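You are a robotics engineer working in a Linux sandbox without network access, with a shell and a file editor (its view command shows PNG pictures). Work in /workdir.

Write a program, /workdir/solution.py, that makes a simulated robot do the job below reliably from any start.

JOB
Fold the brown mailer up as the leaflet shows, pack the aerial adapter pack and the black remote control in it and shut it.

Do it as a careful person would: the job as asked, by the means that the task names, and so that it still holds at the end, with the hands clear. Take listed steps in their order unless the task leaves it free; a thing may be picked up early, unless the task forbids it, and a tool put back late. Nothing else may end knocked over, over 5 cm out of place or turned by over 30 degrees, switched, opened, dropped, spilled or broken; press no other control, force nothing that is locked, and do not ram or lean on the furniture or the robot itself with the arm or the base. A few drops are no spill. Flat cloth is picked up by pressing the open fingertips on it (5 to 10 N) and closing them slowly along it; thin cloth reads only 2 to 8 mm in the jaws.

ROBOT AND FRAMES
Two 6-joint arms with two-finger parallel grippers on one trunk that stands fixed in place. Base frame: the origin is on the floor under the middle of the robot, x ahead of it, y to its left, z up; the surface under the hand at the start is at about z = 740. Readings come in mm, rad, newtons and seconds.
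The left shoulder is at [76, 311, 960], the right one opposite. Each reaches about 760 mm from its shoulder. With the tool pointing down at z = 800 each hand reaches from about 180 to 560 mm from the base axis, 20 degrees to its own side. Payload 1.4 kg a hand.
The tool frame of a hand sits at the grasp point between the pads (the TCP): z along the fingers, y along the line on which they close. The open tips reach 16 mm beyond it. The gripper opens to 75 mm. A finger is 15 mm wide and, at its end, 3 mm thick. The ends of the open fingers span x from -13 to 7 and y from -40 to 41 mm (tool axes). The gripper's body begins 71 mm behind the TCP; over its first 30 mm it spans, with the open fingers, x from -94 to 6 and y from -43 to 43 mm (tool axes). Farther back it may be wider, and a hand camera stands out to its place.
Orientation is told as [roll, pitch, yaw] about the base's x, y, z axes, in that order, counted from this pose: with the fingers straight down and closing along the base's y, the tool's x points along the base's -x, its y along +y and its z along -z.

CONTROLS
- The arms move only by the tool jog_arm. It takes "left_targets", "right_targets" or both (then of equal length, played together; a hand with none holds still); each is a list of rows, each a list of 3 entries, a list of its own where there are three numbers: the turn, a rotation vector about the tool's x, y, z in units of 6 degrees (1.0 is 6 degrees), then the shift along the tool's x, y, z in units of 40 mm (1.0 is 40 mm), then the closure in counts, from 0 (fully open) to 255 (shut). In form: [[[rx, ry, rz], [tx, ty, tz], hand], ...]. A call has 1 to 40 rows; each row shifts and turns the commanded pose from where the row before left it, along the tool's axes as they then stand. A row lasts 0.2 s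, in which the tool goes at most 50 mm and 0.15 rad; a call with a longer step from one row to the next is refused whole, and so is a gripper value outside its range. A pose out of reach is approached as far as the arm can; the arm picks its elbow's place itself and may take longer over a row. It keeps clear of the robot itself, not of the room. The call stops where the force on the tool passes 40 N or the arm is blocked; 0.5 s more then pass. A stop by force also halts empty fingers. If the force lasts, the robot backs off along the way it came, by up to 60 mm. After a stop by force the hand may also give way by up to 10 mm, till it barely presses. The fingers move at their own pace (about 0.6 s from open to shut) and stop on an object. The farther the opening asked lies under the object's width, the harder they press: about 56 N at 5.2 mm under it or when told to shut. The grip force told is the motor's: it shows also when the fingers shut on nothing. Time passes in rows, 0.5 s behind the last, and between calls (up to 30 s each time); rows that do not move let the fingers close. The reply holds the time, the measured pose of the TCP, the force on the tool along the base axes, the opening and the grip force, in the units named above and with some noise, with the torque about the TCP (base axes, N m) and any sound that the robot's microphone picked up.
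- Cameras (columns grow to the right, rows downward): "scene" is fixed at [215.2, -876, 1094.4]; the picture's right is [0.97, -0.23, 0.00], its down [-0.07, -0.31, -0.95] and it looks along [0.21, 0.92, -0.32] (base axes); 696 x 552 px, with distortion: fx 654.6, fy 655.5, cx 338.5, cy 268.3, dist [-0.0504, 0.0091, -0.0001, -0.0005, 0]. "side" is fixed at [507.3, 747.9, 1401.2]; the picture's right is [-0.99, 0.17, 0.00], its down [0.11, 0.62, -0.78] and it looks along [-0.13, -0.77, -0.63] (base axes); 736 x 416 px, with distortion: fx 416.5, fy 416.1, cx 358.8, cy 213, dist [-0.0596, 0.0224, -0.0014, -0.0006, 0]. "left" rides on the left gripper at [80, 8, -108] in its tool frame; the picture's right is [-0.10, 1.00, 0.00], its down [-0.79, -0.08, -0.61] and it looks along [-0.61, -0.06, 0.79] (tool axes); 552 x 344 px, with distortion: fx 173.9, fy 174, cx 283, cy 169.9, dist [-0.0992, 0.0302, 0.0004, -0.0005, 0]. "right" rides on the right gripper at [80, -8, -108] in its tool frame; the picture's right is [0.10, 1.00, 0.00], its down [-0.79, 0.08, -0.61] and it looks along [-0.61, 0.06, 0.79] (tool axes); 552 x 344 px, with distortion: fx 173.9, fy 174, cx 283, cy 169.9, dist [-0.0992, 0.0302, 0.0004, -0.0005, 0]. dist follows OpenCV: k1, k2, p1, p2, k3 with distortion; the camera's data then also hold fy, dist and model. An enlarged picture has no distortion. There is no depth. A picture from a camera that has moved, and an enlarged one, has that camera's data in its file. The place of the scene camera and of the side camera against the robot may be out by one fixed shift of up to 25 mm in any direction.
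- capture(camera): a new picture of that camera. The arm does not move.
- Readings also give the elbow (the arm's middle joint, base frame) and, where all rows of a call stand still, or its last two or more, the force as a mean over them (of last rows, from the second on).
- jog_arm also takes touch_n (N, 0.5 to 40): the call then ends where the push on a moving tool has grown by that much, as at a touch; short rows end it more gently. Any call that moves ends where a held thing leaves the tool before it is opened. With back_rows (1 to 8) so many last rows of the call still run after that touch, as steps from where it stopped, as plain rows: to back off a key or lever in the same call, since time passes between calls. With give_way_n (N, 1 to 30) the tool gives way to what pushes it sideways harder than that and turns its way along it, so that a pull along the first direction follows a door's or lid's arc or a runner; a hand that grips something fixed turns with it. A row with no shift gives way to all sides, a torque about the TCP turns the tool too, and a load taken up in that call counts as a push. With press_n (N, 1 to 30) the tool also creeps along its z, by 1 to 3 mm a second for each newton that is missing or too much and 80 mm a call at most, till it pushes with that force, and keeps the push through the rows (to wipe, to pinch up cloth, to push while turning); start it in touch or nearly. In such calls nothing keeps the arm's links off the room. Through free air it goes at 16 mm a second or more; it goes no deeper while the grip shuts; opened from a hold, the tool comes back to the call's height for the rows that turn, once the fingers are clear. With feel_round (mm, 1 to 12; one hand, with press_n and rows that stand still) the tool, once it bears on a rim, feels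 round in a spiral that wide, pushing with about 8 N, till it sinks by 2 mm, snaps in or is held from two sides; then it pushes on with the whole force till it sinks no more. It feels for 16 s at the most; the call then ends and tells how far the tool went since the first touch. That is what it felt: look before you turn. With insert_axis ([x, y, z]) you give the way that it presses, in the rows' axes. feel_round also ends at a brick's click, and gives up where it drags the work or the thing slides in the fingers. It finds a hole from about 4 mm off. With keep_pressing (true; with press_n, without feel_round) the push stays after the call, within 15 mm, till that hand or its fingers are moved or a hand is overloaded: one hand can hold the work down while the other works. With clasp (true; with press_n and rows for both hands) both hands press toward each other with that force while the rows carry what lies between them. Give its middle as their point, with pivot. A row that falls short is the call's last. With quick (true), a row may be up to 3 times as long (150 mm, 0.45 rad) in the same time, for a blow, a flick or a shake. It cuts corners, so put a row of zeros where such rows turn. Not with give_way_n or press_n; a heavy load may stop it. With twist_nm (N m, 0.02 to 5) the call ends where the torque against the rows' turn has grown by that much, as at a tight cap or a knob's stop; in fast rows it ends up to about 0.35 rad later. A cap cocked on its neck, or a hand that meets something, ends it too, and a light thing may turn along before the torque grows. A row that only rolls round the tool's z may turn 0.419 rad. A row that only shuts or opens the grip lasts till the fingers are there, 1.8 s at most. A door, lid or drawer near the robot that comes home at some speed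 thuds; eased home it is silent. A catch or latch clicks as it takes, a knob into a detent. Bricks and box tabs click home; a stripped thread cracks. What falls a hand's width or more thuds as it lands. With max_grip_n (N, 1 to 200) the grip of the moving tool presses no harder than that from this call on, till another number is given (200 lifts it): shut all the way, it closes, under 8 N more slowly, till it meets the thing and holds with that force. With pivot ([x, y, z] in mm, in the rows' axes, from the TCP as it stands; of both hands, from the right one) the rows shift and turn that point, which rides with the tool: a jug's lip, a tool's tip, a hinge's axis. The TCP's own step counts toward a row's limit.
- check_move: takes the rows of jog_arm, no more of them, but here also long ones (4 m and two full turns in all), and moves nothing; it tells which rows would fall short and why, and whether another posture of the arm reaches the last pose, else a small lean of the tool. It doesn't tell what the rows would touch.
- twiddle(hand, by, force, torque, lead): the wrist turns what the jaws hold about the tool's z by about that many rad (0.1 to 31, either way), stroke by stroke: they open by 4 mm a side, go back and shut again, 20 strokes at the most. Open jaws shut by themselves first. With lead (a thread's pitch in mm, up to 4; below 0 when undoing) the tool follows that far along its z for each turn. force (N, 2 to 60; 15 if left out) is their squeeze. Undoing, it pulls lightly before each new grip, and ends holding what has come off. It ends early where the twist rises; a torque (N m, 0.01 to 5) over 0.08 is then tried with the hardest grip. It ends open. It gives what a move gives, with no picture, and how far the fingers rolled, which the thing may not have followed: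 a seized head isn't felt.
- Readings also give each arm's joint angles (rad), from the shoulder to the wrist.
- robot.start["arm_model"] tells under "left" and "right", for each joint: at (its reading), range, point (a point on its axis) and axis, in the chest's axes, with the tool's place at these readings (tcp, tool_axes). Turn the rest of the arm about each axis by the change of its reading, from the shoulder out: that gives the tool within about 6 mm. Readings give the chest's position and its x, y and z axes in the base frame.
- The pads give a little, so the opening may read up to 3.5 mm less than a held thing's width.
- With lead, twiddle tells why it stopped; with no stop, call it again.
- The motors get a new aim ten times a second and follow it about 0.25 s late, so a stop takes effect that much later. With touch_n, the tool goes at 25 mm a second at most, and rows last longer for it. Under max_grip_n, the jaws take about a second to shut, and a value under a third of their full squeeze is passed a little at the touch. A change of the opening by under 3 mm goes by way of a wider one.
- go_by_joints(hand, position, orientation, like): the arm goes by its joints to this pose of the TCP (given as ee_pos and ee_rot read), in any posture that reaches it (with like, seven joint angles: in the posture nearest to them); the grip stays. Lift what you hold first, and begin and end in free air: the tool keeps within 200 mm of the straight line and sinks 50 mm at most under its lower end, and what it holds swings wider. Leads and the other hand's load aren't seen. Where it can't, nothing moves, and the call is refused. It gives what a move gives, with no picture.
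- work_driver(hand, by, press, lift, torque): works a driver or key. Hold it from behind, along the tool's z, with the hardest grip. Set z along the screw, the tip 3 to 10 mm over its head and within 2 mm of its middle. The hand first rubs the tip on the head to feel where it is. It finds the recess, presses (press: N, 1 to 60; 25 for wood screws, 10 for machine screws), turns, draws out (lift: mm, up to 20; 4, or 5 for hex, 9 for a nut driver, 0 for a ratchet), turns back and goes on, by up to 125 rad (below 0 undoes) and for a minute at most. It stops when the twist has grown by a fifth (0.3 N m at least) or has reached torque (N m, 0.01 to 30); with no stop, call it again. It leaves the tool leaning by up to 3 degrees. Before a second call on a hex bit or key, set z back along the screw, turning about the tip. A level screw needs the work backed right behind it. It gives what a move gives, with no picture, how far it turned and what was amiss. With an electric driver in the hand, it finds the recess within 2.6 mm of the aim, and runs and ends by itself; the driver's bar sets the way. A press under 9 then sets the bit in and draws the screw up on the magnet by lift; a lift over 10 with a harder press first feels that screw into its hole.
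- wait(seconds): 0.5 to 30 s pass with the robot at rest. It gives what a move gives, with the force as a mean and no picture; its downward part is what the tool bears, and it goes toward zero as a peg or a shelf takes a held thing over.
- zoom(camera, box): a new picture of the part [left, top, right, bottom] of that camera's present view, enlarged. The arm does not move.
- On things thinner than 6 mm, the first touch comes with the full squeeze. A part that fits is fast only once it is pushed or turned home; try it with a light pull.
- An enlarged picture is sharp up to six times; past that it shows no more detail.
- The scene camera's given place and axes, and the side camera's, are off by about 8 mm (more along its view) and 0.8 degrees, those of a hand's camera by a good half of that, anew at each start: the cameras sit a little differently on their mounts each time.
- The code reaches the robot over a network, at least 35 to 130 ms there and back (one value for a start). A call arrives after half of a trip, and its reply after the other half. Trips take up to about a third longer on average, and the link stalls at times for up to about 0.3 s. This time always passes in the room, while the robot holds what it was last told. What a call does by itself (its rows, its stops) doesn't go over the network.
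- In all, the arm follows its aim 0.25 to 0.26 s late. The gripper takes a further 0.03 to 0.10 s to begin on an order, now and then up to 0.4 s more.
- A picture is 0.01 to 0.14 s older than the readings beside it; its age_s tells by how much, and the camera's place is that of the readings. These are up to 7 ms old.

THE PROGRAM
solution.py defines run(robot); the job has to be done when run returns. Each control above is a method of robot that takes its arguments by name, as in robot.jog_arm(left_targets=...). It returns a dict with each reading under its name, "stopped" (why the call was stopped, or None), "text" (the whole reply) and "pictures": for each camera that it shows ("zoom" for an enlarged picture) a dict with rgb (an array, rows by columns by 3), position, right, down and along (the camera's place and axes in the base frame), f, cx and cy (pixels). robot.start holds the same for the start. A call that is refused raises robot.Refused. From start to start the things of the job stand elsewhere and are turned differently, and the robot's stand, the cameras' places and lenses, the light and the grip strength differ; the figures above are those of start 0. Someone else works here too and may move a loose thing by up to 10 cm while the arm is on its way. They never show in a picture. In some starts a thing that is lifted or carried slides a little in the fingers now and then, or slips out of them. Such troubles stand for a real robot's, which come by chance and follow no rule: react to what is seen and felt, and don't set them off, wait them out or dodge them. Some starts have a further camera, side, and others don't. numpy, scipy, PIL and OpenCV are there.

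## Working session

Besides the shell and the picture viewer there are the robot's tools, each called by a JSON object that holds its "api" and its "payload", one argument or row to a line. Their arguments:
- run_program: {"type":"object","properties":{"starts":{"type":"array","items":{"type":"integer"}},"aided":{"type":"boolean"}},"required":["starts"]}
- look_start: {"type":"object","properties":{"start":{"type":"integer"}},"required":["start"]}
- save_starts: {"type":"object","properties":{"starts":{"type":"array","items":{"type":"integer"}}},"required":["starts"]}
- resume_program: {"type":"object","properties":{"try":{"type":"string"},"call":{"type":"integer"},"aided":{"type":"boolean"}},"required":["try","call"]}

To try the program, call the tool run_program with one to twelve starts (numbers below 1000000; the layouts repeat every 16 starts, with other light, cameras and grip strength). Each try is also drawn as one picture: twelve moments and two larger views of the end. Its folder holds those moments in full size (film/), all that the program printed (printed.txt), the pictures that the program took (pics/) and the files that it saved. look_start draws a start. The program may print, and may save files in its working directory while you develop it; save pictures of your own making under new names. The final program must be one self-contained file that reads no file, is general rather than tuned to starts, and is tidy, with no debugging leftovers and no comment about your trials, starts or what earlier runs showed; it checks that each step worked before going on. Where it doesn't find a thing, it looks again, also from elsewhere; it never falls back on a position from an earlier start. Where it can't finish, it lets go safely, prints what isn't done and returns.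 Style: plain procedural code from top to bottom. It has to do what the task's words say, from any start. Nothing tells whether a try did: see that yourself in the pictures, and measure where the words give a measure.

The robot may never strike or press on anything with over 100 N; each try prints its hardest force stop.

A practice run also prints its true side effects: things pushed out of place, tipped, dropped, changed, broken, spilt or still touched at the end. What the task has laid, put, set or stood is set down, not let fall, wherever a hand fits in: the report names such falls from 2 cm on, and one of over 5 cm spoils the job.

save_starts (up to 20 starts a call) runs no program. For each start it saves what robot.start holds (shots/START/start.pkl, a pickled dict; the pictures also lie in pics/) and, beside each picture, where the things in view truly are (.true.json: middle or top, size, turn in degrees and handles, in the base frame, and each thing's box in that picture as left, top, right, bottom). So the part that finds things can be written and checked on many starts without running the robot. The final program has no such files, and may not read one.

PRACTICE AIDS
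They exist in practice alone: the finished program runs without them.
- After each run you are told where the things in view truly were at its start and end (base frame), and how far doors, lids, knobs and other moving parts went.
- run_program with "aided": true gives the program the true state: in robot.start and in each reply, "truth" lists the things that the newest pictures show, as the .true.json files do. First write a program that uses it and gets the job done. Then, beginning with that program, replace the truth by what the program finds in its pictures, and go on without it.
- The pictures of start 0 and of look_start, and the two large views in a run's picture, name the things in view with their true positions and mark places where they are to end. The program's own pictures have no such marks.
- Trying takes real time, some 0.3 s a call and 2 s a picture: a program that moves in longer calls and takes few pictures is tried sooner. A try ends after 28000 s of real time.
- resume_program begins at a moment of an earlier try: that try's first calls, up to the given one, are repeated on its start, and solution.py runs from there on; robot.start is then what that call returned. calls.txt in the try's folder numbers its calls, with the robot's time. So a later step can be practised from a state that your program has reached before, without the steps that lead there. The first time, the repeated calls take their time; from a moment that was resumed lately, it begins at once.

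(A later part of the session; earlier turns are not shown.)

{"api": "resume_program", "payload": {
  "try": "094_start32",
  "call": 192,
  "aided": true
}}

```text
start 32: the program ran to its end; ended at 507 s after 36 calls; force stops 0; side effects: kit adapter was dropped, not set down; kit remote was dropped, not set down; aerial adapter pack was let fall 6 cm into its place; black remote control was let fall 5 cm into its place; picture: runs/097_start32/film.png
truly, at the start (base frame, mm): brown mailer middle [388.0, 44.0, 741.0], turned 121.0 degrees; aerial adapter pack middle [436.0, -421.0, 750.0], turned 39.0 degrees; brown mailer inside top [385.0, 42.0, 743.0], turned 121.0 degrees; black remote control middle [423.0, 341.0, 749.0], turned -9.0 degrees; brown mailer right outer wall middle [324.0, 151.0, 741.0], turned to -0.0 degrees (shut 90.0, open 0.0); brown mailer right wall top middle [306.0, 181.0, 741.0], turned to 0.0 degrees (shut 90.0, open 0.0); brown mailer right back ear middle [255.0, 98.0, 741.0], turned to 0.0 degrees (shut 90.0, open 0.0); brown mailer right inner wall middle [289.0, 211.0, 741.0], turned to 0.0 degrees (shut 90.0, open 0.0); brown mailer right front ear middle [404.0, 187.0, 741.0], turned to -0.0 degrees (shut 90.0, open 0.0); brown mailer back wall middle [313.0, -1.0, 741.0], turned to -0.0 degrees (shut 90.0, open 0.0); brown mailer right lid wing middle [184.0, 45.0, 741.0], turned to 0.0 degrees (shut 90.0, open 0.0); brown mailer front wall middle [464.0, 89.0, 741.0], turned to 0.0 degrees (shut 90.0, open 0.0); brown mailer lid middle [238.0, -45.0, 741.0], turned to -0.0 degrees (shut 90.0, open 0.0); brown mailer left back ear middle [373.0, -99.0, 741.0], turned to 0.0 degrees (shut 90.0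, open 0.0); brown mailer left outer wall middle [452.0, -63.0, 741.0], turned to -0.0 degrees (shut 90.0, open 0.0); brown mailer left front ear middle [522.0, -10.0, 741.0], turned to -0.0 degrees (shut 90.0, open 0.0)
truly, at the end (base frame, mm): brown mailer middle [404.0, 2.0, 741.0], turned -91.0 degrees; aerial adapter pack middle [375.0, -46.0, 782.0], turned -1.0 degrees; brown mailer inside top [408.0, 2.0, 743.0], turned -91.0 degrees; black remote control middle [369.0, 55.0, 787.0], turned -91.0 degrees; brown mailer left lid wing middle [468.0, 106.0, 860.0], turned to 0.1 degrees (shut 90.0, open 0.0); brown mailer right lid wing middle [465.0, -104.0, 860.0], turned to 0.8 degrees (shut 90.0, open 0.0); brown mailer left wall top middle [405.0, 92.0, 805.0], turned to 90.0 degrees (shut 90.0, open 0.0); brown mailer right wall top middle [403.0, -89.0, 805.0], turned to 89.4 degrees (shut 90.0, open 0.0); brown mailer left outer wall middle [405.0, 95.0, 773.0], turned to 89.5 degrees (shut 90.0, open 0.0); brown mailer left inner wall middle [405.0, 88.0, 774.0], turned to 89.3 degrees (shut 90.0, open 0.0); brown mailer right outer wall middle [403.0, -92.0, 773.0], turned to 89.5 degrees (shut 90.0, open 0.0); brown mailer left back ear middle [438.0, 91.0, 773.0], turned to 89.5 degrees (shut 90.0, open 0.0); brown mailer right inner wall middle [403.0, -85.0, 774.0], turned to 89.9 degrees (shut 90.0, open 0.0); brown mailer right back ear middle [436.0, -89.0, 773.0], turned to 89.5 degrees (shut 90.0, open 0.0); brown mailer tuck flap middle [473.0, 1.0, 942.0], turned to 0.5 degrees (shut 90.0, open 0.0); brown mailer lid middle [467.0, 1.0, 859.0], turned to -2.2 degrees (shut 90.0, open 0.0)
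truly, parts that move: brown mailer right outer wall turns from 90 (shut) to 0 (open) degrees: -0 at the start, -0 to 89.5 on the way, 89.5 at the end; brown mailer right wall top turns from 90 (shut) to 0 (open) degrees: 0 at the start, 0 to 89.4 on the way, 89.4 at the end; brown mailer right back ear turns from 90 (shut) to 0 (open) degrees: 0 at the start, 0 to 89.5 on the way, 89.5 at the end; brown mailer right inner wall turns from 90 (shut) to 0 (open) degrees: 0 at the start, 0 to 89.9 on the way, 89.9 at the end; brown mailer right front ear turns from 90 (shut) to 0 (open) degrees: -0 at the start, -0 to -0 on the way, -0 at the end; brown mailer back wall turns from 90 (shut) to 0 (open) degrees: -0 at the start, -0 to 88 on the way, 88 at the end; brown mailer right lid wing turns from 90 (shut) to 0 (open) degrees: 0 at the start, 0 to 0.8 on the way, 0.8 at the end; brown mailer front wall turns from 90 (shut) to 0 (open) degrees: 0 at the start, 0 to 89.3 on the way, 89.3 at the end
```

```bash
cd /workdir && d=$(ls -d runs/097*); grep "DROPPED\|TELL\|PACKED\|EXC\|stop:\|DONE\|SEEN shut" $d/log.txt | cut -c1-150; cat > w/dm.py <<'EOF'
import sys,glob
from PIL import Image
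P=glob.glob(f'/workdir/runs/{sys.argv[1]}*')[0]+'/pics/'
fs=[f for a in sys.argv[2:] for k,i in [a.split(':')] for f in [sorted(glob.glob(P+f'*_{k}.png'))[int(i)]]]
ims=[Image.open(f).convert('RGB').resize((620,400)) for f in fs];n=len(ims)
M=Image.new('RGB',(620*min(n,2),400*((n+1)//2)))
for i,im in enumerate(ims): M.paste(im,((i%2)*620,(i//2)*400))
M.save('/workdir/w/m.png')
EOF
python3 w/dm.py 097 zoom:1 zoom:-1 left:-1 right:-1
```

```text
DROPPED 45 -42
TELL aerial at 51,-32,-0 z42 tilt56
TELL aerial at 47,-27,0 z42 tilt56
TELL seen 0.15 None
TELL seen 0.23 None
DROPPED -50 -42
TELL black  at -54,-35,0 z47 tilt60
TELL black  at -53,-35,-0 z47 tilt60
TELL seen 0.35 None
TELL seen 0.27 None
```

View /workdir/w/m.png

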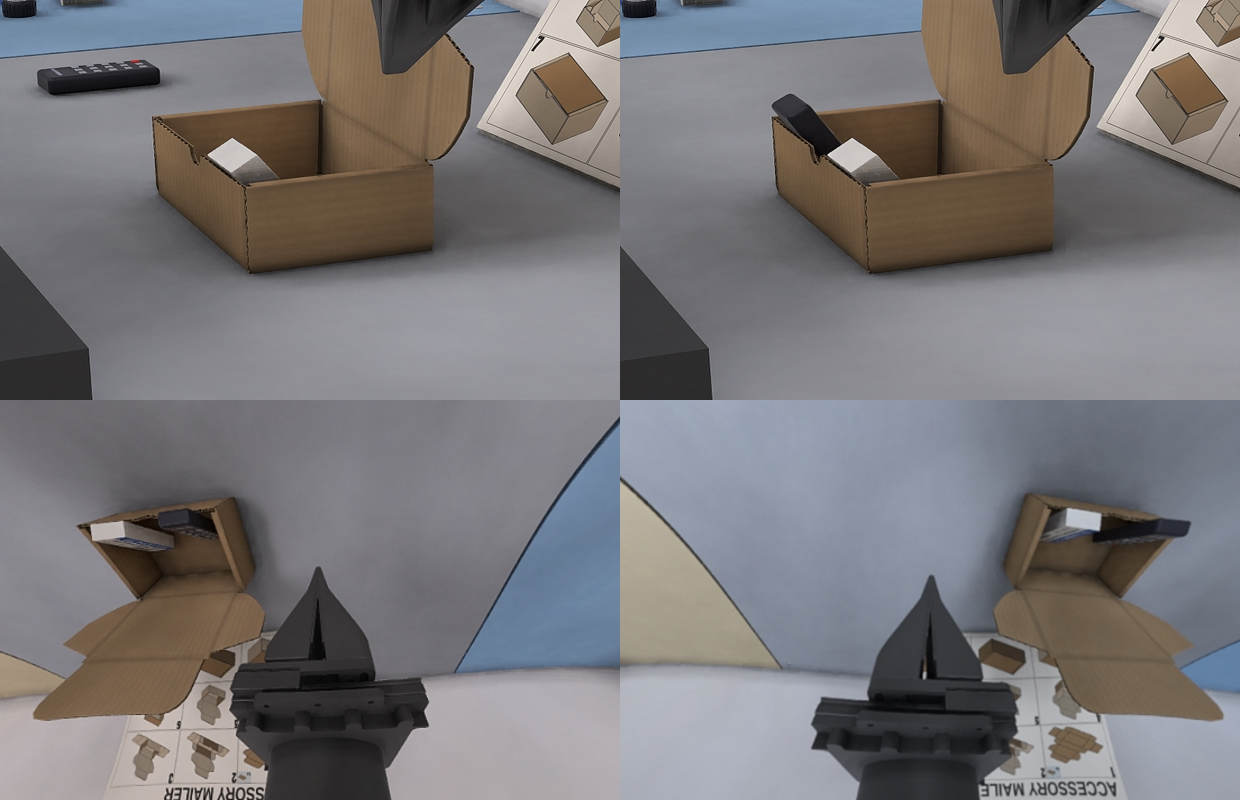

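```bash
cd /workdir && ls && wc -l src/*.py && cat w/build.sh && cat w/f5.py w/f6.py w/f1.py && cat src/f_pack.py
```

```text
__pycache__
pics
runs
shots
solution.py
src
src_bak_0330
src_bak_077
src_bak_082
src_bak_086
src_bak_094
start0
w
  186 src/a_geom.py
  204 src/b_motion.py
  419 src/c_vision.py
  148 src/d_steps.py
  262 src/e_fold.py
  140 src/f_pack.py
  112 src/g_shut.py
  137 src/h_job.py
 1608 total
#!/bin/bash
# usage: build.sh main.py   -> solution.py = src/[a-y]_*.py + main
cd /workdir; cat src/[a-y]_*.py "$@" > solution.py; python3 -m py_compile solution.py && echo built
DROPS={'aerial adapter pack':[(100,-42)],'black remote control':[(-88,-42)]}
bear0=bear
def tell(name):
    r=S['robot'].capture(camera='scene');TR={t['name']:t for t in r.get('truth',[])};TR={**TRUTH,**TR}
    t=TR.get(name)
    if t:
        W=flat_at(*t['centre'][:2],t['yaw']+90*(t['size'][1]>t['size'][0]));D=inv(inv(frame(p=S.get('delta',(0,0,0))))@S['box'])@W
        say(f"TELL {name[:6]} at {D[0,3]:.0f},{D[1,3]:.0f},{wrap(2*yaw_of(D)-180)/2:.0f} z{t['centre'][2]-740:.0f} tilt{t['tilt']}")
def bear(hand,name,path,**o):
    if len(path)==5 and DROPS[name]:
        u,v=DROPS[name].pop(0);T=frame(p=S['box'][:3,:3]@(u-SLOT[name],v+42,0))@path[3]
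        move({hand:path[:3]+[T]},**o);jaws(hand,THINGS[name][1]+6,3,max_grip_n=200);jaws(hand,0,3);say('DROPPED',u,v)
        look(hand);tell(name);snap()
        return False
    return bear0(hand,name,path,**o)
def main(robot):
    restore(robot,'094_start32','fold_sides')
    try: pack_things();stage('packed');shut();say('DONE')
    except Trouble as e: failed(e)
    for n in THINGS: tell(n)
DROPS={'aerial adapter pack':[(45,-42)],'black remote control':[(-50,-42)]}
bear0=bear
def tell(name):
    r=S['robot'].capture(camera='scene');TR={t['name']:t for t in r.get('truth',[])};TR={**TRUTH,**TR}
    t=TR.get(name)
    if t:
        W=flat_at(*t['centre'][:2],t['yaw']+90*(t['size'][1]>t['size'][0]));D=inv(inv(frame(p=S.get('delta',(0,0,0))))@S['box'])@W
        say(f"TELL {name[:6]} at {D[0,3]:.0f},{D[1,3]:.0f},{wrap(2*yaw_of(D)-180)/2:.0f} z{t['centre'][2]-740:.0f} tilt{t['tilt']}")
def bear(hand,name,path,**o):
    if len(path)==5 and DROPS[name]:
        u,v=DROPS[name].pop(0);T=frame(p=S['box'][:3,:3]@(u-SLOT[name],v+42,0))@path[3]
        move({hand:path[:3]+[T]},**o);jaws(hand,THINGS[name][1]+6,3,max_grip_n=200);jaws(hand,0,3);say('DROPPED',u,v)
        look(hand);tell(name);snap()
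        return False
    return bear0(hand,name,path,**o)
def main(robot):
    restore(robot,'094_start32','fold_sides')
    for name in THINGS:
        put_back();lay_in(name,*take(name)[:2])
        pics=relocate()[1];dump('drop',name[:5],pics,name=name,delta=S.get('delta'));tell(name);snap()
        for near,floor in ((S['box'],CARD),(None,0)):
            T=spot_thing(pics,name,near,floor);D=None if T is None else inv(S['box'])@T
            say('TELL seen',round(S['dbg'],2),None if T is None else f'{D[0,3]:.0f},{D[1,3]:.0f},{wrap(2*yaw_of(D)-180)/2:.0f}')
def main(robot):
    real_run(Counted(robot))

# ---------------------------------------------------------------- the things to pack

PARKED = (400, 425)
SLOT = {"aerial adapter pack": 28, "black remote control": -33}
PACKING_PITCH = 33


def thing_grip(T, pitch):
    """The tool's pose across a thing that lies at T, with the fin along T's first axis and raised by `pitch`."""
    R = DOWN @ rot((0, -np.radians(pitch), 0))
    return T @ frame(R, vec(-4, 0, 6) - R @ vec(0, 0, 16))


def hand_for(T):
    return HANDS[int(T[1, 3] < 0)]


def grip_for(T):
    """A pose in which the nearer hand can take a thing at T, and its pitch."""
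    for skew in (0, 10, -10, 20, -20):
        for pitch in (PACKING_PITCH, 15, 0, -20, 48):
            for yaw in sorted(wrap(yaw_of(T) + skew + vec(0, 180)), key=abs):
                grip = thing_grip(flat_at(*T[:2, 3], yaw), pitch)
                if reaches(hand_for(T), grip) and reaches(hand_for(T), raised(grip, 60)):
                    return grip, pitch
    raise Trouble("a thing to be packed lies out of reach")


def find_thing(name, pics=()):
    pics = list(pics)
    for pose in (None, (300, 330, 970), (420, 300, 960), (380, 330, 960, -70), (380, 260, 960, 50)):
        pics += both_look(*pose) if pose else []
        if pics and (T := spot_thing(pics, name)) is not None:
            return T
    raise Trouble(f"the {name} was not found")


def rest_pose(hand):
    return own_side(hand, 350, 300, 890)


def take(name):
    """Grips a thing, after a look from close by. Returns the hand, its pose and its pitch."""
    for _ in range(6):
        T = S["things"][name]
        hand, (grip, pitch) = hand_for(T), grip_for(T)
        must(move({hand: [rest_pose(hand), raised(grip, 60)]}, opening={hand: 75}, rest=1))
        pic = look(hand); seen_thing(name, [pic], T)
        seen = spot_thing([pic], name, T)
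        S["things"][name] = find_thing(name) if seen is None else seen
        if seen is None or hand_for(seen) != hand or gap(seen, T)[0] > 25:
            continue
        over, (grip, pitch) = grip, grip_for(seen)
        if gap(over, grip)[1] > 0.5:
            continue
        must(move({hand: [raised(grip, 35), grip]}, mm=15))
        width = jaws(hand, 0, 7, max_grip_n=30); note("taken")
        if abs(width - THINGS[name][1] + 1) < 4:
            S["loaded"] = hand
            return hand, grip, pitch
        jaws(hand, 75, 3, max_grip_n=200)
        must(move({hand: [raised(grip, 80)]}, mm=25))
    raise Trouble(f"the {name} could not be gripped")


def bear(hand, name, path, **options):
    """Moves a hand that holds a thing. Tells whether it still does."""
    why = move({hand: path}, **options)
    if "held thing left" not in (why or ""):
        must(why)
    return not why and S["last"][hand + "_width"] > THINGS[name][1] - 7


def release(hand, name, spare):
    S["loaded"] = None
    jaws(hand, THINGS[name][1] + spare, 3, max_grip_n=200)


def set_aside(name, hand, grip, pitch):
    """Sets the held thing down beside the working space. Tells whether it got there."""
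    goal = flat_at(PARKED[0], PARKED[1] * SIDE[hand], 0)
    if any(gap(goal, T)[0] < 90 for other, T in S["things"].items() if other != name):
        goal[1, 3] += 110 * SIDE[hand]
    put = thing_grip(goal, pitch)
    way = [raised(T, 16) for T in (grip, frame(p=(put - grip)[:3, 3] / 3) @ grip, put)]
    kept = bear(hand, name, way, mm=25, rad=0.1) and bear(hand, name, [put], mm=8, rest=1)
    release(hand, name, 25); note("parked")
    S["things"][name] = goal if kept else flat_at(*fingertip(hand)[:2], yaw_of(where(hand)))
    must(move({hand: [raised(where(hand), 50), rest_pose(hand)]}, mm=30))
    return kept


def park(name):
    for _ in range(4):
        if set_aside(name, *take(name)):
            return
    raise Trouble(f"the {name} could not be set aside")


def corners(name):
    length, width, _ = THINGS[name]
    return apply(S["things"][name], [(s * length / 2, t * width / 2, 0) for s in (1, -1) for t in (1, -1)])


def in_the_way(name):
    return np.abs(corners(name)[:, 1]).min() < 385 or grip_for(S["things"][name])[1] != PACKING_PITCH


def lay_in(name, hand, grip):
    """Lays the held thing on the mailer's floor, a little toward the back so that the tuck flap has room."""
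    put = thing_grip(S["box"] @ frame(rot_z(90), (SLOT[name], 0, CARD)), PACKING_PITCH)
    front = frame(p=S["box"][:3, :3] @ (0, -42, 92)) @ put
    aside = frame(p=(0, 150 * SIDE[hand], 0)) @ front
    way = [raised(grip, 16), frame(p=(0, 80 * SIDE[hand], -72)) @ aside, aside, front, raised(put, 84)]
    kept = bear(hand, name, way, mm=30); note("carried"); seen_thing(name, [look(hand)], put, "held")
    kept = kept and bear(hand, name, [raised(put, 30), put, frame(p=S["box"][:3, :3] @ (0, 5, 0)) @ put], mm=12); note("set")
    release(hand, name, 8)
    here = put if kept else where(hand)
    must(move({hand: [raised(here, 30), raised(here, 50) @ frame(p=(0, 0, -50)), aside]}, mm=25)); note("released")


def packed(name):
    """Looks for the thing in the mailer, or else anywhere. Tells whether it lies on the mailer's floor."""
    pics = relocate()[1]
    T = spot_thing(pics, name, S["box"], CARD); seen_thing(name, pics, S["box"], "packed", T)
    S["things"][name] = find_thing(name, pics) if T is None else T
    return (np.abs(apply(inv(S["box"]), corners(name))[:, :2]) < (90, 64)).all()


def pack(name):
    for _ in range(4):
        hand, grip, pitch = take(name)
        if pitch != PACKING_PITCH:
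            set_aside(name, hand, grip, pitch)
            continue
        lay_in(name, hand, grip)
        if packed(name):
            return
    raise Trouble(f"the {name} could not be packed")
```

```bash
cd /workdir && cat src/h_job.py && cat src/c_vision.py
```

```text
# ---------------------------------------------------------------- the job


def lay_out():
    pics = survey(); note("surveyed")
    S["foot"] = max(600, leaflet_foot(pics)); dump("survey", "", pics); say("foot", S["foot"])
    S["things"] = {name: find_thing(name, pics) for name in THINGS}
    for name in THINGS:
        if in_the_way(name):
            park(name)


def fold_back():
    s = S["flip"] = 1 if S["box"][1, 1] > 0 else -1
    folder, holder = HANDS[::s]
    S["angles"].update({"back": 90, "lid": 0, "back ear+": -35, "back ear-": -35})
    found = {"back": 0}
    for _ in range(4):
        if found["back"] < 8:
            drag_blank(flat_at(min(400, S["foot"] - 242), -83 * s, 90 * s - 90), S["foot"] - 20); stage("placed")
        if found["back"] < 35:
            lift_lid(folder, holder)
        fold_back_wall(folder, holder, found["back"])
        found = relocate({"back": range(0, 105, 10), "lid": range(0, 91, 30)})[0]
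        if found["back"] > 85 and found["lid"] < 3:
            return
    if found["back"] < 78 or found["lid"] > 12:
        raise Trouble("the back wall does not stay upright")


def fold_front():
    holder, folder = HANDS[::S["flip"]]
    S["angles"].update({"front": 88, "front ear+": -25, "front ear-": -25})
    angle = 0
    for _ in range(3):
        fold_front_wall(folder, holder, angle)
        angle = relocate({"front": (0, 20, 40, 88)})[0]["front"]; stage("front")
        if angle > 50:
            turn_lid_away(folder)
            relocate()
            return
    raise Trouble("the front wall does not stay upright")


def fold_in_ears():
    for holder, tag in zip(HANDS, "+-"):
        ears = ("front ear" + tag, "back ear" + tag)
        S["angles"].update({ear: 92 for ear in ears})
        for _ in range(3):
            put_back()
            hold_front(holder, OTHER[holder])
            fold_ears(OTHER[holder])
            let_go(holder)
            found = relocate({ear: (-30, 92) for ear in ears})[0]
            if min(found[ear] for ear in ears) > 30:
                break
        else:
            raise Trouble("the ears do not stay folded in")


def fold_sides():
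    for folder, tag in zip(HANDS, "-+"):
        holder, standing = OTHER[folder], False
        S["angles"].update({part + tag: 90 for part in ("outer", "top", "inner")})
        for _ in range(3):
            put_back()
            hold_front(holder, folder)
            if standing:
                must(move({folder: [behind_side(92)]}, mm=20))
            else:
                S["clicks"] = 0
            if standing or stand_side(folder, holder):
                roll_side(folder, holder)
            else:
                must(move({folder: [at_side(170, 70, 60), at_side(230, 120, 40)]}, mm=20)); note("blocked")
            let_go(holder)
            found = relocate({"outer" + tag: range(0, 91, 15), "top" + tag: (0, 45, 90), "inner" + tag: (0, 45, 90)})[0]; stage("side" + tag)
            standing = found["outer" + tag] > 80
            if standing and S["clicks"] >= 2:
                break
        if not standing:
            raise Trouble("a side wall does not lock")


def pack_things():
    for name in THINGS:
        put_back()
        pack(name)


def shut():
    left, right = HANDS
    put_back()
    hold_lid(left)
    fold_wing(right)
    leave_wing(left)
    fold_wing(left)
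    leave_wing(right); stage("wings")
    tuck_in(right, left)
    press_lid(right)
    S["angles"].update({"lid": 90, "tuck": 90, "wing+": 100, "wing-": 100})
    if relocate({"lid": range(0, 91, 10), "tuck": (45, 90)})[0]["lid"] < 80:
        raise Trouble("the lid does not stay shut")


def withdraw():
    """Sets down what a hand holds, opens both and lifts them clear."""
    for hand in HANDS:
        stay(hand)
    for hand in HANDS:
        with suppress(Trouble, S["robot"].Refused):
            if S["loaded"] == hand:
                move({hand: [raised(where(hand), TABLE + 6 - fingertip(hand)[2])]}, mm=8, touch_n=6)
                S["loaded"] = None
            jaws(hand, S["last"][hand + "_width"] + 20, 3, max_grip_n=200)
            send({hand: [S["aim"][hand] @ frame(p=(0, 0, -mm)) for mm in range(15, 91, 15)]}, jolts=0)
        with suppress(Trouble, S["robot"].Refused):
            move({hand: [own_side(hand, 330, 330, 970)]}, mm=30)


STEPS = [("find and clear the mailer", lay_out), ("fold the back wall", fold_back), ("fold the front wall", fold_front),
         ("fold the ears in", fold_in_ears), ("roll the side walls", fold_sides), ("pack the things", pack_things),
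         ("shut the lid", shut)]


def run(robot):
    begin(robot)
    for i, (_, step) in enumerate(STEPS):
        try:
            step(); stage(step.__name__)
        except (Trouble, robot.Refused) as trouble:
            failed(trouble)
            withdraw()
            print(f"Stopped, as {trouble}. Not done: {', '.join(name for name, _ in STEPS[i:])}.")
            return
    print("The mailer is folded, packed and shut.")

# ---------------------------------------------------------------- seeing


def camera_pose(pic):
    R = np.array([pic["right"], pic["down"], pic["along"]], float).T
    return frame(Rotation.from_matrix(R).as_matrix(), pic["position"])


def project(pic, P):
    """Pixels of points given in the camera's own frame; nan for those that it cannot see."""
    z = np.where(P[..., 2] > 15, P[..., 2], np.nan)
    x, y = P[..., 0] / z, P[..., 1] / z
    if "dist" in pic:
        k1, k2, p1, p2, k3 = pic["dist"]
        r2 = x * x + y * y
        g = 1 + r2 * (k1 + r2 * (k2 + r2 * k3))
        x, y = x * g + 2 * p1 * x * y + p2 * (r2 + 2 * x * x), y * g + p1 * (r2 + 2 * y * y) + 2 * p2 * x * y
    return np.stack([pic["cx"] + pic["f"] * x, pic["cy"] + pic.get("fy", pic["f"]) * y], -1)


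def sample(image, px):
    px = np.nan_to_num(px, nan=-1e4).clip(-1e4, 1e4).astype(np.float32)
    flat = px.reshape(-1, 2)
    pad = np.zeros((-len(flat) % 1000, 2), np.float32)
    grid = np.vstack([flat, pad]).reshape(-1, 1000, 2)
    out = cv2.remap(image, grid, None, cv2.INTER_LINEAR, borderMode=cv2.BORDER_CONSTANT, borderValue=(np.nan,) * 4)
    return out.reshape((-1,) + image.shape[2:])[:len(flat)].reshape(px.shape[:-1] + image.shape[2:])


def outline_points(polygon, spacing):
    """Points along a polygon's sides, with the outward direction at each."""
    P = np.array(polygon, float)
    Q = np.roll(P, -1, 0)
    turn = np.sign(np.sum(P[:, 0] * Q[:, 1] - P[:, 1] * Q[:, 0]))
    points, normals = [], []
    for a, b in zip(P, Q):
        length = np.linalg.norm(b - a)
        n = int(round(length / spacing))
        for i in range(n):
            points.append(a + (b - a) * (i + 0.5) / n)
            normals.append(turn * vec(b[1] - a[1], a[0] - b[0]) / length)
    return np.array(points).reshape(-1, 2), np.array(normals).reshape(-1, 2)


def in_polygon(polygon, P):
    A = np.array(polygon, float)
    B = np.roll(A, -1, 0)
    x, y = P[..., 0, None], P[..., 1, None]
    dy = np.where(B[:, 1] == A[:, 1], 1e-9, B[:, 1] - A[:, 1])
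    crossing = ((A[:, 1] > y) != (B[:, 1] > y)) & (x < A[:, 0] + (y - A[:, 1]) * (B[:, 0] - A[:, 0]) / dy)
    return crossing.sum(-1) % 2 == 1


def on_blank(P):
    return np.any([in_polygon(p[3], P) for p in PANELS.values()], 0)


def blank_edges(spacing=4.0):
    points, normals = [], []
    for _, _, _, polygon in PANELS.values():
        p, n = outline_points(polygon, spacing)
        free = ~on_blank(p + 1.0 * n)
        points.append(p[free])
        normals.append(n[free])
    for slot in SLOTS:
        p, n = outline_points(slot, spacing)
        points.append(p)
        normals.append(-n)
    p, n = np.vstack(points), np.vstack(normals)
    return np.c_[p, np.full(len(p), CARD)], np.c_[n, np.zeros(len(n))]


BLANK_EDGE, BLANK_NORMAL = blank_edges()


def hand_hulls(opening):
    """The gripper as convex pieces, in its tool frame."""
    hulls = [[(x, y, z) for x in (-94, 6) for y in (-43, 43) for z in (-92, -69)],
             [(-44 + 33 * np.cos(a), 33 * np.sin(a), z) for a in np.arange(0, 6.2, 0.5) for z in (-92, -200)]]
    for s in (1, -1):
        hulls.append([(x, s * (opening / 2 + y), z) for z, fin, thick in ((16, -6, 3), (-54, -86, 24), (-71, -90, 24))
                      for x in (fin, 7) for y in (-0.5, thick)])
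    return [np.array(h, float) for h in hulls]


def hidden_by_hands(pic):
    mask = np.zeros(pic["rgb"].shape[:2], np.uint8)
    view = inv(pic["pose"])
    for hand, (T, opening) in pic["hands"].items():
        hulls = hand_hulls(opening)
        if hand != pic["hand"]:
            hulls.append(np.array([(x, y, z) for x in (-14, 106) for y in (-24, 24) for z in (-138, -102)], float))
        for hull in hulls:
            edges = np.linspace(hull[:, None], hull[None], 5).reshape(-1, 3)
            P = apply(view @ T, edges)
            P = P[(P[:, 2] > 16) & (np.hypot(P[:, 0], P[:, 1]) < 2.6 * P[:, 2])]
            if len(P) > 2:
                cv2.fillConvexPoly(mask, cv2.convexHull(np.round(project(pic, P)).astype(np.int32)), 1)
    size = 7 if S["sightings"] else 25
    return cv2.dilate(mask, np.ones((size, size), np.uint8)) > 0


def camera_at(pic, e):
    return true_pose(pic["hand"], pic["q"], e) @ twist(e[6:12]) @ pic["mount"]


def colours(pic):
    """Adds the images that the search works on. They are nan where a hand is in the way."""
    rgb = cv2.GaussianBlur(pic["rgb"].astype(np.float32), (0, 0), 0.6)
    hidden = hidden_by_hands(pic)
    warmth = np.log((rgb[..., 0] + 4) / (rgb[..., 2] + 4))
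    grey = (np.abs(warmth - 0.03) < 0.17) & (rgb[..., 1] > 70) & ~hidden
    level = np.median(warmth[grey]) if grey.sum() > 2000 else 0.03
    pic["warmth"] = np.where(hidden, np.nan, warmth - level).astype(np.float32)
    pic["brown"] = np.where(hidden, np.nan, rgb[..., 0] - np.exp(level) * rgb[..., 2]).astype(np.float32)
    pic["light"] = np.where(hidden, np.nan, rgb.mean(-1)).astype(np.float32)
    return pic


def prepare(pic, hand):
    pic = dict(pic, hand=hand, q=read_joints(S["last"], hand), hands={h: (where(h), S["last"][h + "_width"]) for h in HANDS})
    pic["mount"] = inv(forward(S["chain"][hand], pic["q"])[0]) @ camera_pose(pic)
    pic["pose"] = camera_at(pic, S["error"][hand])
    return colours(pic)


def look(hand):
    return prepare(S["robot"].capture(camera=hand)["pictures"][hand], hand)


MAP_STEP = 4.0
MAP = np.stack(np.meshgrid(np.arange(40, 860, MAP_STEP), np.arange(-700, 700, MAP_STEP), indexing="ij"), -1)


def from_above(pic, image, height, grid=MAP):
    """A picture's image laid out on a grid at this height over the table; nan where it is not seen."""
    P = apply(inv(pic["pose"]), np.dstack([grid, np.full(grid.shape[:2], TABLE + height)]))
    P[np.hypot(P[..., 0], P[..., 1]) > 2.4 * P[..., 2]] = np.nan
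    return sample(image, project(pic, P))


def flat_at(x, y, yaw):
    return frame(rot_z(yaw), (x, y, TABLE))


def square(half, step):
    return np.stack(np.meshgrid(*2 * [np.arange(-half, half + 1) * step], indexing="ij"), -1)


def mean_vote(votes):
    votes = np.array(votes)
    return (np.nansum(votes, 0) / np.maximum(1, np.isfinite(votes).sum(0))).astype(np.float32)


def best_match(vote, grid, shape, yaws):
    """Where on the grid, and turned by which of the yaws, the shape agrees best with the votes; and how well."""
    half = len(shape) // 2
    padded, best = cv2.copyMakeBorder(vote, *4 * [half], cv2.BORDER_CONSTANT), (None, -9.0)
    for yaw in yaws:
        turned = cv2.warpAffine(shape, cv2.getRotationMatrix2D((half, half), float(yaw), 1), shape.shape[:2])
        score = cv2.matchTemplate(padded, turned, cv2.TM_CCORR) / np.abs(shape).sum()
        i = np.unravel_index(score.argmax(), score.shape)
        if score[i] > best[1]:
            best = (flat_at(*grid[i], yaw), score[i])
    return best


def card_likeness(pic):
    return (np.clip((pic["warmth"] - 0.21) / 0.1, -1, 1) * np.clip(pic["light"] / 30 - 0.3, 0, 1)).astype(np.float32)


def spot_blank(pics):
    """The place of the flat blank, to a centimetre or two, and how well it matches there (0 to 1)."""
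    shape = on_blank(square(80, MAP_STEP)).astype(np.float32)
    shape = 2 * shape - cv2.dilate(shape, np.ones((13, 13), np.uint8))
    return best_match(mean_vote([from_above(pic, card_likeness(pic), CARD) for pic in pics]), MAP, shape, range(-180, 180, 3))


THINGS = {"aerial adapter pack": (80, 45, 20), "black remote control": (92, 40, 18)}
PATCHES = {"aerial adapter pack": {"blue": (8.5, 22.5), "white": (-22.5, 8.5)}, "black remote control": {"black": (-20, 20)}}


def colour_votes(pic, colour, grid, heights, shaded):
    """Above 0 where, at all these heights, the picture shows the colour. Light and dark count against what is around,
    but in the mailer's shade black counts against the whole picture."""
    step, votes = grid[1, 0, 0] - grid[0, 0, 0], []
    for height in heights:
        light, warmth = (from_above(pic, pic[k], height, grid) for k in ("light", "warmth"))
        around = np.where(np.isfinite(light), light, np.nanmedian(pic["light"])).astype(np.uint8)
        around = np.nanmedian(pic["light"]) if shaded and colour == "black" else cv2.medianBlur(around, int(140 / step) | 1)
        light = light / (1.0 + around)
        votes.append({"black": np.minimum((0.62 - light) / 0.1, (0.25 - warmth) / 0.08),
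                      "white": np.minimum((light - 1.08) / 0.08, (0.2 - warmth) / 0.05),
                      "blue": (-0.35 - warmth) / 0.15}[colour])
    vote = np.min(votes, 0).clip(-1, 1).astype(np.float32)
    filled = cv2.morphologyEx(np.nan_to_num(vote, nan=-1), cv2.MORPH_CLOSE, np.ones(2 * [int(14 / step) | 1], np.uint8))
    return np.where(np.isfinite(vote), filled, np.nan)


def spot_thing(pics, name, near=None, floor=0):
    """The thing's place, with its length along the first axis; None if it is not seen on the table, or near `near`."""
    length, _, height = THINGS[name]

    def match(grid, yaws):
        step, votes, shapes = grid[1, 0, 0] - grid[0, 0, 0], [], []
        for colour, (low, high) in PATCHES[name].items():
            outside = (np.abs(square(int(70 / step), step) - (0, (low + high) / 2)) - (length / 2, (high - low) / 2)).max(-1)
            inner, rim = np.clip(0.5 - outside / step, 0, 1), np.clip(0.5 - (outside - 10) / step, 0, 1)
            shapes.append(inner / inner.sum() - (rim - inner) / (rim - inner).sum())
            heights = floor + height * (vec(0.1, 0.9) if colour == "black" else vec(1))
            votes.append(mean_vote([colour_votes(pic, colour, grid, heights, floor > 0) for pic in pics]))
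        votes = np.dstack(votes)
        votes[(grid[..., 0] < 150) | (grid[..., 0] > 700) | (np.abs(grid[..., 1]) > 640)] = -1
        return best_match(votes, grid, np.dstack(shapes).astype(np.float32), yaws)
    T = match(MAP if near is None else square(45, 4.0) + near[:2, 3], range(0, 360, 10))[0]
    T, score = match(square(85, 1.0) + T[:2, 3], yaw_of(T) + np.arange(-10, 11, 2)); S["dbg"] = score
    return T if score > (0.35 if near is None else 0.5) else None


def find_edges(pic, px, across, reach):
    """How far along `across` the nearest step from card to not card lies from each pixel; nan if none."""
    s = np.arange(-reach - 1, reach + 1.01, 0.25)
    profile = sample(pic["brown"], px[:, None] + s[None, :, None] * across[:, None])
    step = np.nan_to_num(profile[:, :-8] - profile[:, 8:])
    s = s[4:-4]
    k = (step * np.exp(-0.5 * (s / reach) ** 2)).argmax(1)
    found = (step[np.arange(len(k)), k] > 9) & (k > 0) & (k < len(s) - 1)
    return np.where(found, s[k], np.nan)


def edge_pixels(pic, view, points, normals, along):
    """The pixels of edge points, and the picture's direction across the edge, away from the card."""
    P = apply(view, points)
    P[np.hypot(P[:, 0], P[:, 1]) > 2.4 * P[:, 2]] = np.nan
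    px = project(pic, P)
    t = project(pic, apply(view, points + 0.5 * along)) - px
    outward = project(pic, apply(view, points + 0.5 * normals)) - px
    across = np.c_[t[:, 1], -t[:, 0]] / (np.linalg.norm(t, axis=1)[:, None] + 1e-9)
    return px, across * np.sign((across * outward).sum(1))[:, None]


def fit_camera(pic, B, reaches=(24, 24, 16, 16, 12, 8, 5, 3, 3, 2)):
    """The camera's pose in the frame of the flat blank, its covariance, and the share of edges that fit."""
    C = inv(B) @ pic["pose"]
    scale = vec(1, 1, 1, 0.004, 0.004, 0.004)
    along = np.cross((0, 0, 1.0), BLANK_NORMAL)
    for reach in reaches:
        px, across = edge_pixels(pic, inv(C), BLANK_EDGE, BLANK_NORMAL, along)
        seen = np.isfinite(sample(pic["brown"], px))
        miss = find_edges(pic, px, across, reach)
        ok = np.isfinite(miss)
        if ok.sum() < 40:
            return C, None, 0.0
        J = np.array([((project(pic, apply(inv(C @ twist(d)), BLANK_EDGE[ok])) - px[ok]) * across[ok]).sum(1)
                      for d in np.diag(0.1 * scale)]).T / 0.1
        J, miss, x = np.nan_to_num(J), miss[ok], np.zeros(6)
        for _ in range(6):
            weight = 1 / (1 + ((miss - J @ x) / max(0.5, reach / 5)) ** 2)
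            H = J.T @ (J * weight[:, None]) + 0.02 * np.eye(6)
            x = np.linalg.solve(H, J.T @ (weight * miss))
        C = C @ twist(x * scale)
    return C, 4 * np.linalg.inv(H) * np.outer(scale, scale), (np.abs(miss) < 1).sum() / seen.sum()


def sight_blank(pics):
    """Adds these pictures of the flat blank, which lies at the newest of S["places"], to what is known of the arms."""
    count = 0
    for pic in pics:
        pic["pose"] = camera_at(pic, S["error"][pic["hand"]])
        C, cov, share = fit_camera(pic, flat_at(*S["places"][-1]))
        pic["dbg"] = (C, share)
        if share > 0.5:
            cov = cov + np.diag(np.r_[3 * [0.6], 3 * [0.004]] ** 2)
            keep = {k: pic[k] for k in ("hand", "q", "mount")}
            S["sightings"].append((keep, len(S["places"]) - 1, C, np.linalg.inv(np.linalg.cholesky(cov))))
            count += 1
    if count:
        adjust()
    return count


ERROR_MEAN = np.r_[np.radians([0, -0.5, 0.8]), np.zeros(12)]
ERROR_SD = np.r_[np.radians([0.6, 0.3, 0.5, 3.0, 2.0, 3.0]), 6, 6, 6, np.radians([0.4, 0.4, 0.3]), 4, 4, 4]


def slope(f, x, step):
    y = f(x)
    return y, np.array([f(x + d) - y for d in np.diag(step)]).T / step


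def adjust():
    """Fits the errors of both arms and the blank's places to all sightings."""
    x = np.r_[S["error"]["left"], S["error"]["right"], np.ravel(S["places"])]
    step = np.r_[ERROR_SD, 1, 1, 1] * 1e-3
    for _ in range(3):
        H, g = 1e-4 * np.eye(len(x)), np.zeros(len(x))
        terms = []
        for i, hand in enumerate(HANDS):
            def prior(e):
                off = true_pose(hand, S["usual"][hand], e) - forward(S["chain"][hand], S["usual"][hand])[0]
                return (np.r_[e[:12], off[:3, 3]] - ERROR_MEAN) / ERROR_SD
            own = np.arange(15) + 15 * i
            terms.append((own, *slope(prior, x[own], step[:15]), 1.0))
        for pic, place, C, whiten in S["sightings"]:
            def miss(e):
                D = inv(flat_at(*e[15:]) @ C) @ camera_at(pic, e)
                return whiten @ np.r_[D[:3, 3], cv2.Rodrigues(D[:3, :3])[0][:, 0]]
            own = np.r_[np.arange(15) + 15 * HANDS.index(pic["hand"]), np.arange(3) + 30 + 3 * place]
            r, J = slope(miss, x[own], step)
            terms.append((own, r, J, (1 + r @ r / 20) ** -0.5))
        for own, r, J, weight in terms:
            H[np.ix_(own, own)] += weight * J.T @ J
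            g[own] += weight * J.T @ r
        x = x - np.linalg.solve(H, g)
    S["error"] = {hand: x[15 * i:15 * i + 15] for i, hand in enumerate(HANDS)}
    S["places"] = list(x[30:].reshape(-1, 3))
    S["box"] = flat_at(*S["places"][-1])
    S["dbg"] = np.array([t[1] for t in terms[2:]])


PLAIN = {"f": 100.0, "cx": 220.0, "cy": 140.0}
PLAIN_RAYS = np.dstack([*np.meshgrid((np.arange(440) - 220) / 100, (np.arange(280) - 140) / 100), np.ones((280, 440))])
PANEL_EDGES = {name: outline_points(panel[3], 4.0) for name, panel in PANELS.items()}


def silhouette(view, frames):
    """The mailer as the camera PLAIN would see it."""
    mask = np.zeros(PLAIN_RAYS.shape[:2], np.uint8)
    for name, T in frames.items():
        polygon = np.array(PANELS[name][3])
        P = apply(view @ T, np.c_[polygon, np.full(len(polygon), CARD / 2)])
        if P[:, 2].min() < 20:
            P = np.linspace(P, np.roll(P, -1, 0), 30, axis=1).reshape(-1, 3)
            P = P[P[:, 2] >= 20]
        if len(P) > 2:
            cv2.fillPoly(mask, [np.round(8 * project(PLAIN, P)).astype(np.int32)], 1, shift=3)
    return mask


def card_votes(pic):
    """For each pixel of PLAIN: above 0 where the picture shows card, below where it does not."""
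    if "votes" not in pic:
        votes = np.nan_to_num(sample(card_likeness(pic), project(pic, 100 * PLAIN_RAYS)))
        pic["votes"] = (votes / np.linalg.norm(PLAIN_RAYS, axis=-1) ** 3).astype(np.float32)
    return pic["votes"]


def overlap(pics, B, angles):
    frames = panel_frames(angles)
    return sum(float((card_votes(pic) * silhouette(inv(pic["pose"]) @ B, frames)).sum()) for pic in pics)


def search_mailer(pics, B, angles, doubts):
    """Moves the mailer, and tries the angles listed for the creases in `doubts`, till it covers the card best."""
    for size in (32, 16, 8, 4):
        for _ in range(8):
            shifts = [B @ frame(rot_z(s * d[2] * size / 3), s * size * vec(*d[:2], 0)) for d in np.eye(3) for s in (1, -1)]
            scores = [overlap(pics, C, angles) for C in shifts]
            if max(scores) < overlap(pics, B, angles) * (1 + size / 400) + 2:
                break
            B = shifts[int(np.argmax(scores))]
        tried = [{**angles, **dict(zip(doubts, choice))} for choice in product(*doubts.values())]
        angles = max(tried, key=lambda a: overlap(pics, B, a))
    return B, angles


def outline_seen(pic, view, frames):
    """For each panel, the points of its edge that border on something else than card in this picture."""
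    mask = silhouette(view, frames).astype(np.float32)
    out = {}
    for name, (points, normals) in PANEL_EDGES.items():
        V = view @ frames[name]
        face = CARD * (inv(V)[2, 3] > CARD / 2)
        points, normals = np.c_[points, np.full(len(points), face)], np.c_[normals, np.zeros(len(points))]
        along = np.cross((0, 0, 1.0), normals)
        plain, across = edge_pixels(PLAIN, V, points, normals, along)
        free = sample(mask, plain + 2.5 * across) < 0.2
        px, across = edge_pixels(pic, V, points, normals, along)
        free &= np.isfinite(sample(pic["brown"], px))
        if free.any():
            out[name] = (points[free], px[free], across[free])
    return out


def fit_mailer(pics, B, angles, free, reaches=(10, 8, 5, 3, 3, 2)):
    """Fits the mailer's place and the creases named in `free` to its outline. Also tells the share that fits."""
    sd = np.r_[20, 20, 8, np.full(len(free), 10.0), np.tile(np.r_[3 * [0.6], 3 * [0.004]], len(pics))]
    n = 3 + len(free)

    def state(x):
        x = x * sd
        now = {**angles, **{name: angles.get(name, 0.0) + d for name, d in zip(free, x[3:n])}}
        return B @ frame(rot_z(x[2]), (*x[:2], 0)), now, [pic["pose"] @ twist(d) for pic, d in zip(pics, x[n:].reshape(-1, 6))]

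    x, share = np.zeros(len(sd)), 0.0
    for reach in reaches:
        placed, now, cameras = state(x)
        frames = panel_frames(now)
        edges = [(i, name, *edge) for i, pic in enumerate(pics)
                 for name, edge in outline_seen(pic, inv(cameras[i]) @ placed, frames).items()]
        if not edges:
            break
        miss = np.concatenate([find_edges(pics[i], px, across, reach) for i, _, _, px, across in edges])

        def shifts(y):
            placed, now, cameras = state(y)
            frames, views = panel_frames(now), [inv(C) @ placed for C in cameras]
            return np.concatenate([((project(pics[i], apply(views[i] @ frames[name], points)) - px) * across).sum(1)
                                   for i, name, points, px, across in edges])
        ok = np.isfinite(miss)
        share = np.mean(np.abs(np.nan_to_num(miss, nan=9)) < 1.3)
        J, miss, d = np.nan_to_num(slope(shifts, x, np.full(len(x), 1e-3))[1][ok]), miss[ok], np.zeros(len(x))
        for _ in range(6):
            weight = 0.3 / (1 + ((miss - J @ d) / max(0.6, reach / 5)) ** 2)
            H = J.T @ (J * weight[:, None]) + np.eye(len(x))
            d = np.linalg.solve(H, J.T @ (weight * miss) - x)
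        x = x + d
    return (*state(x)[:2], share)
```

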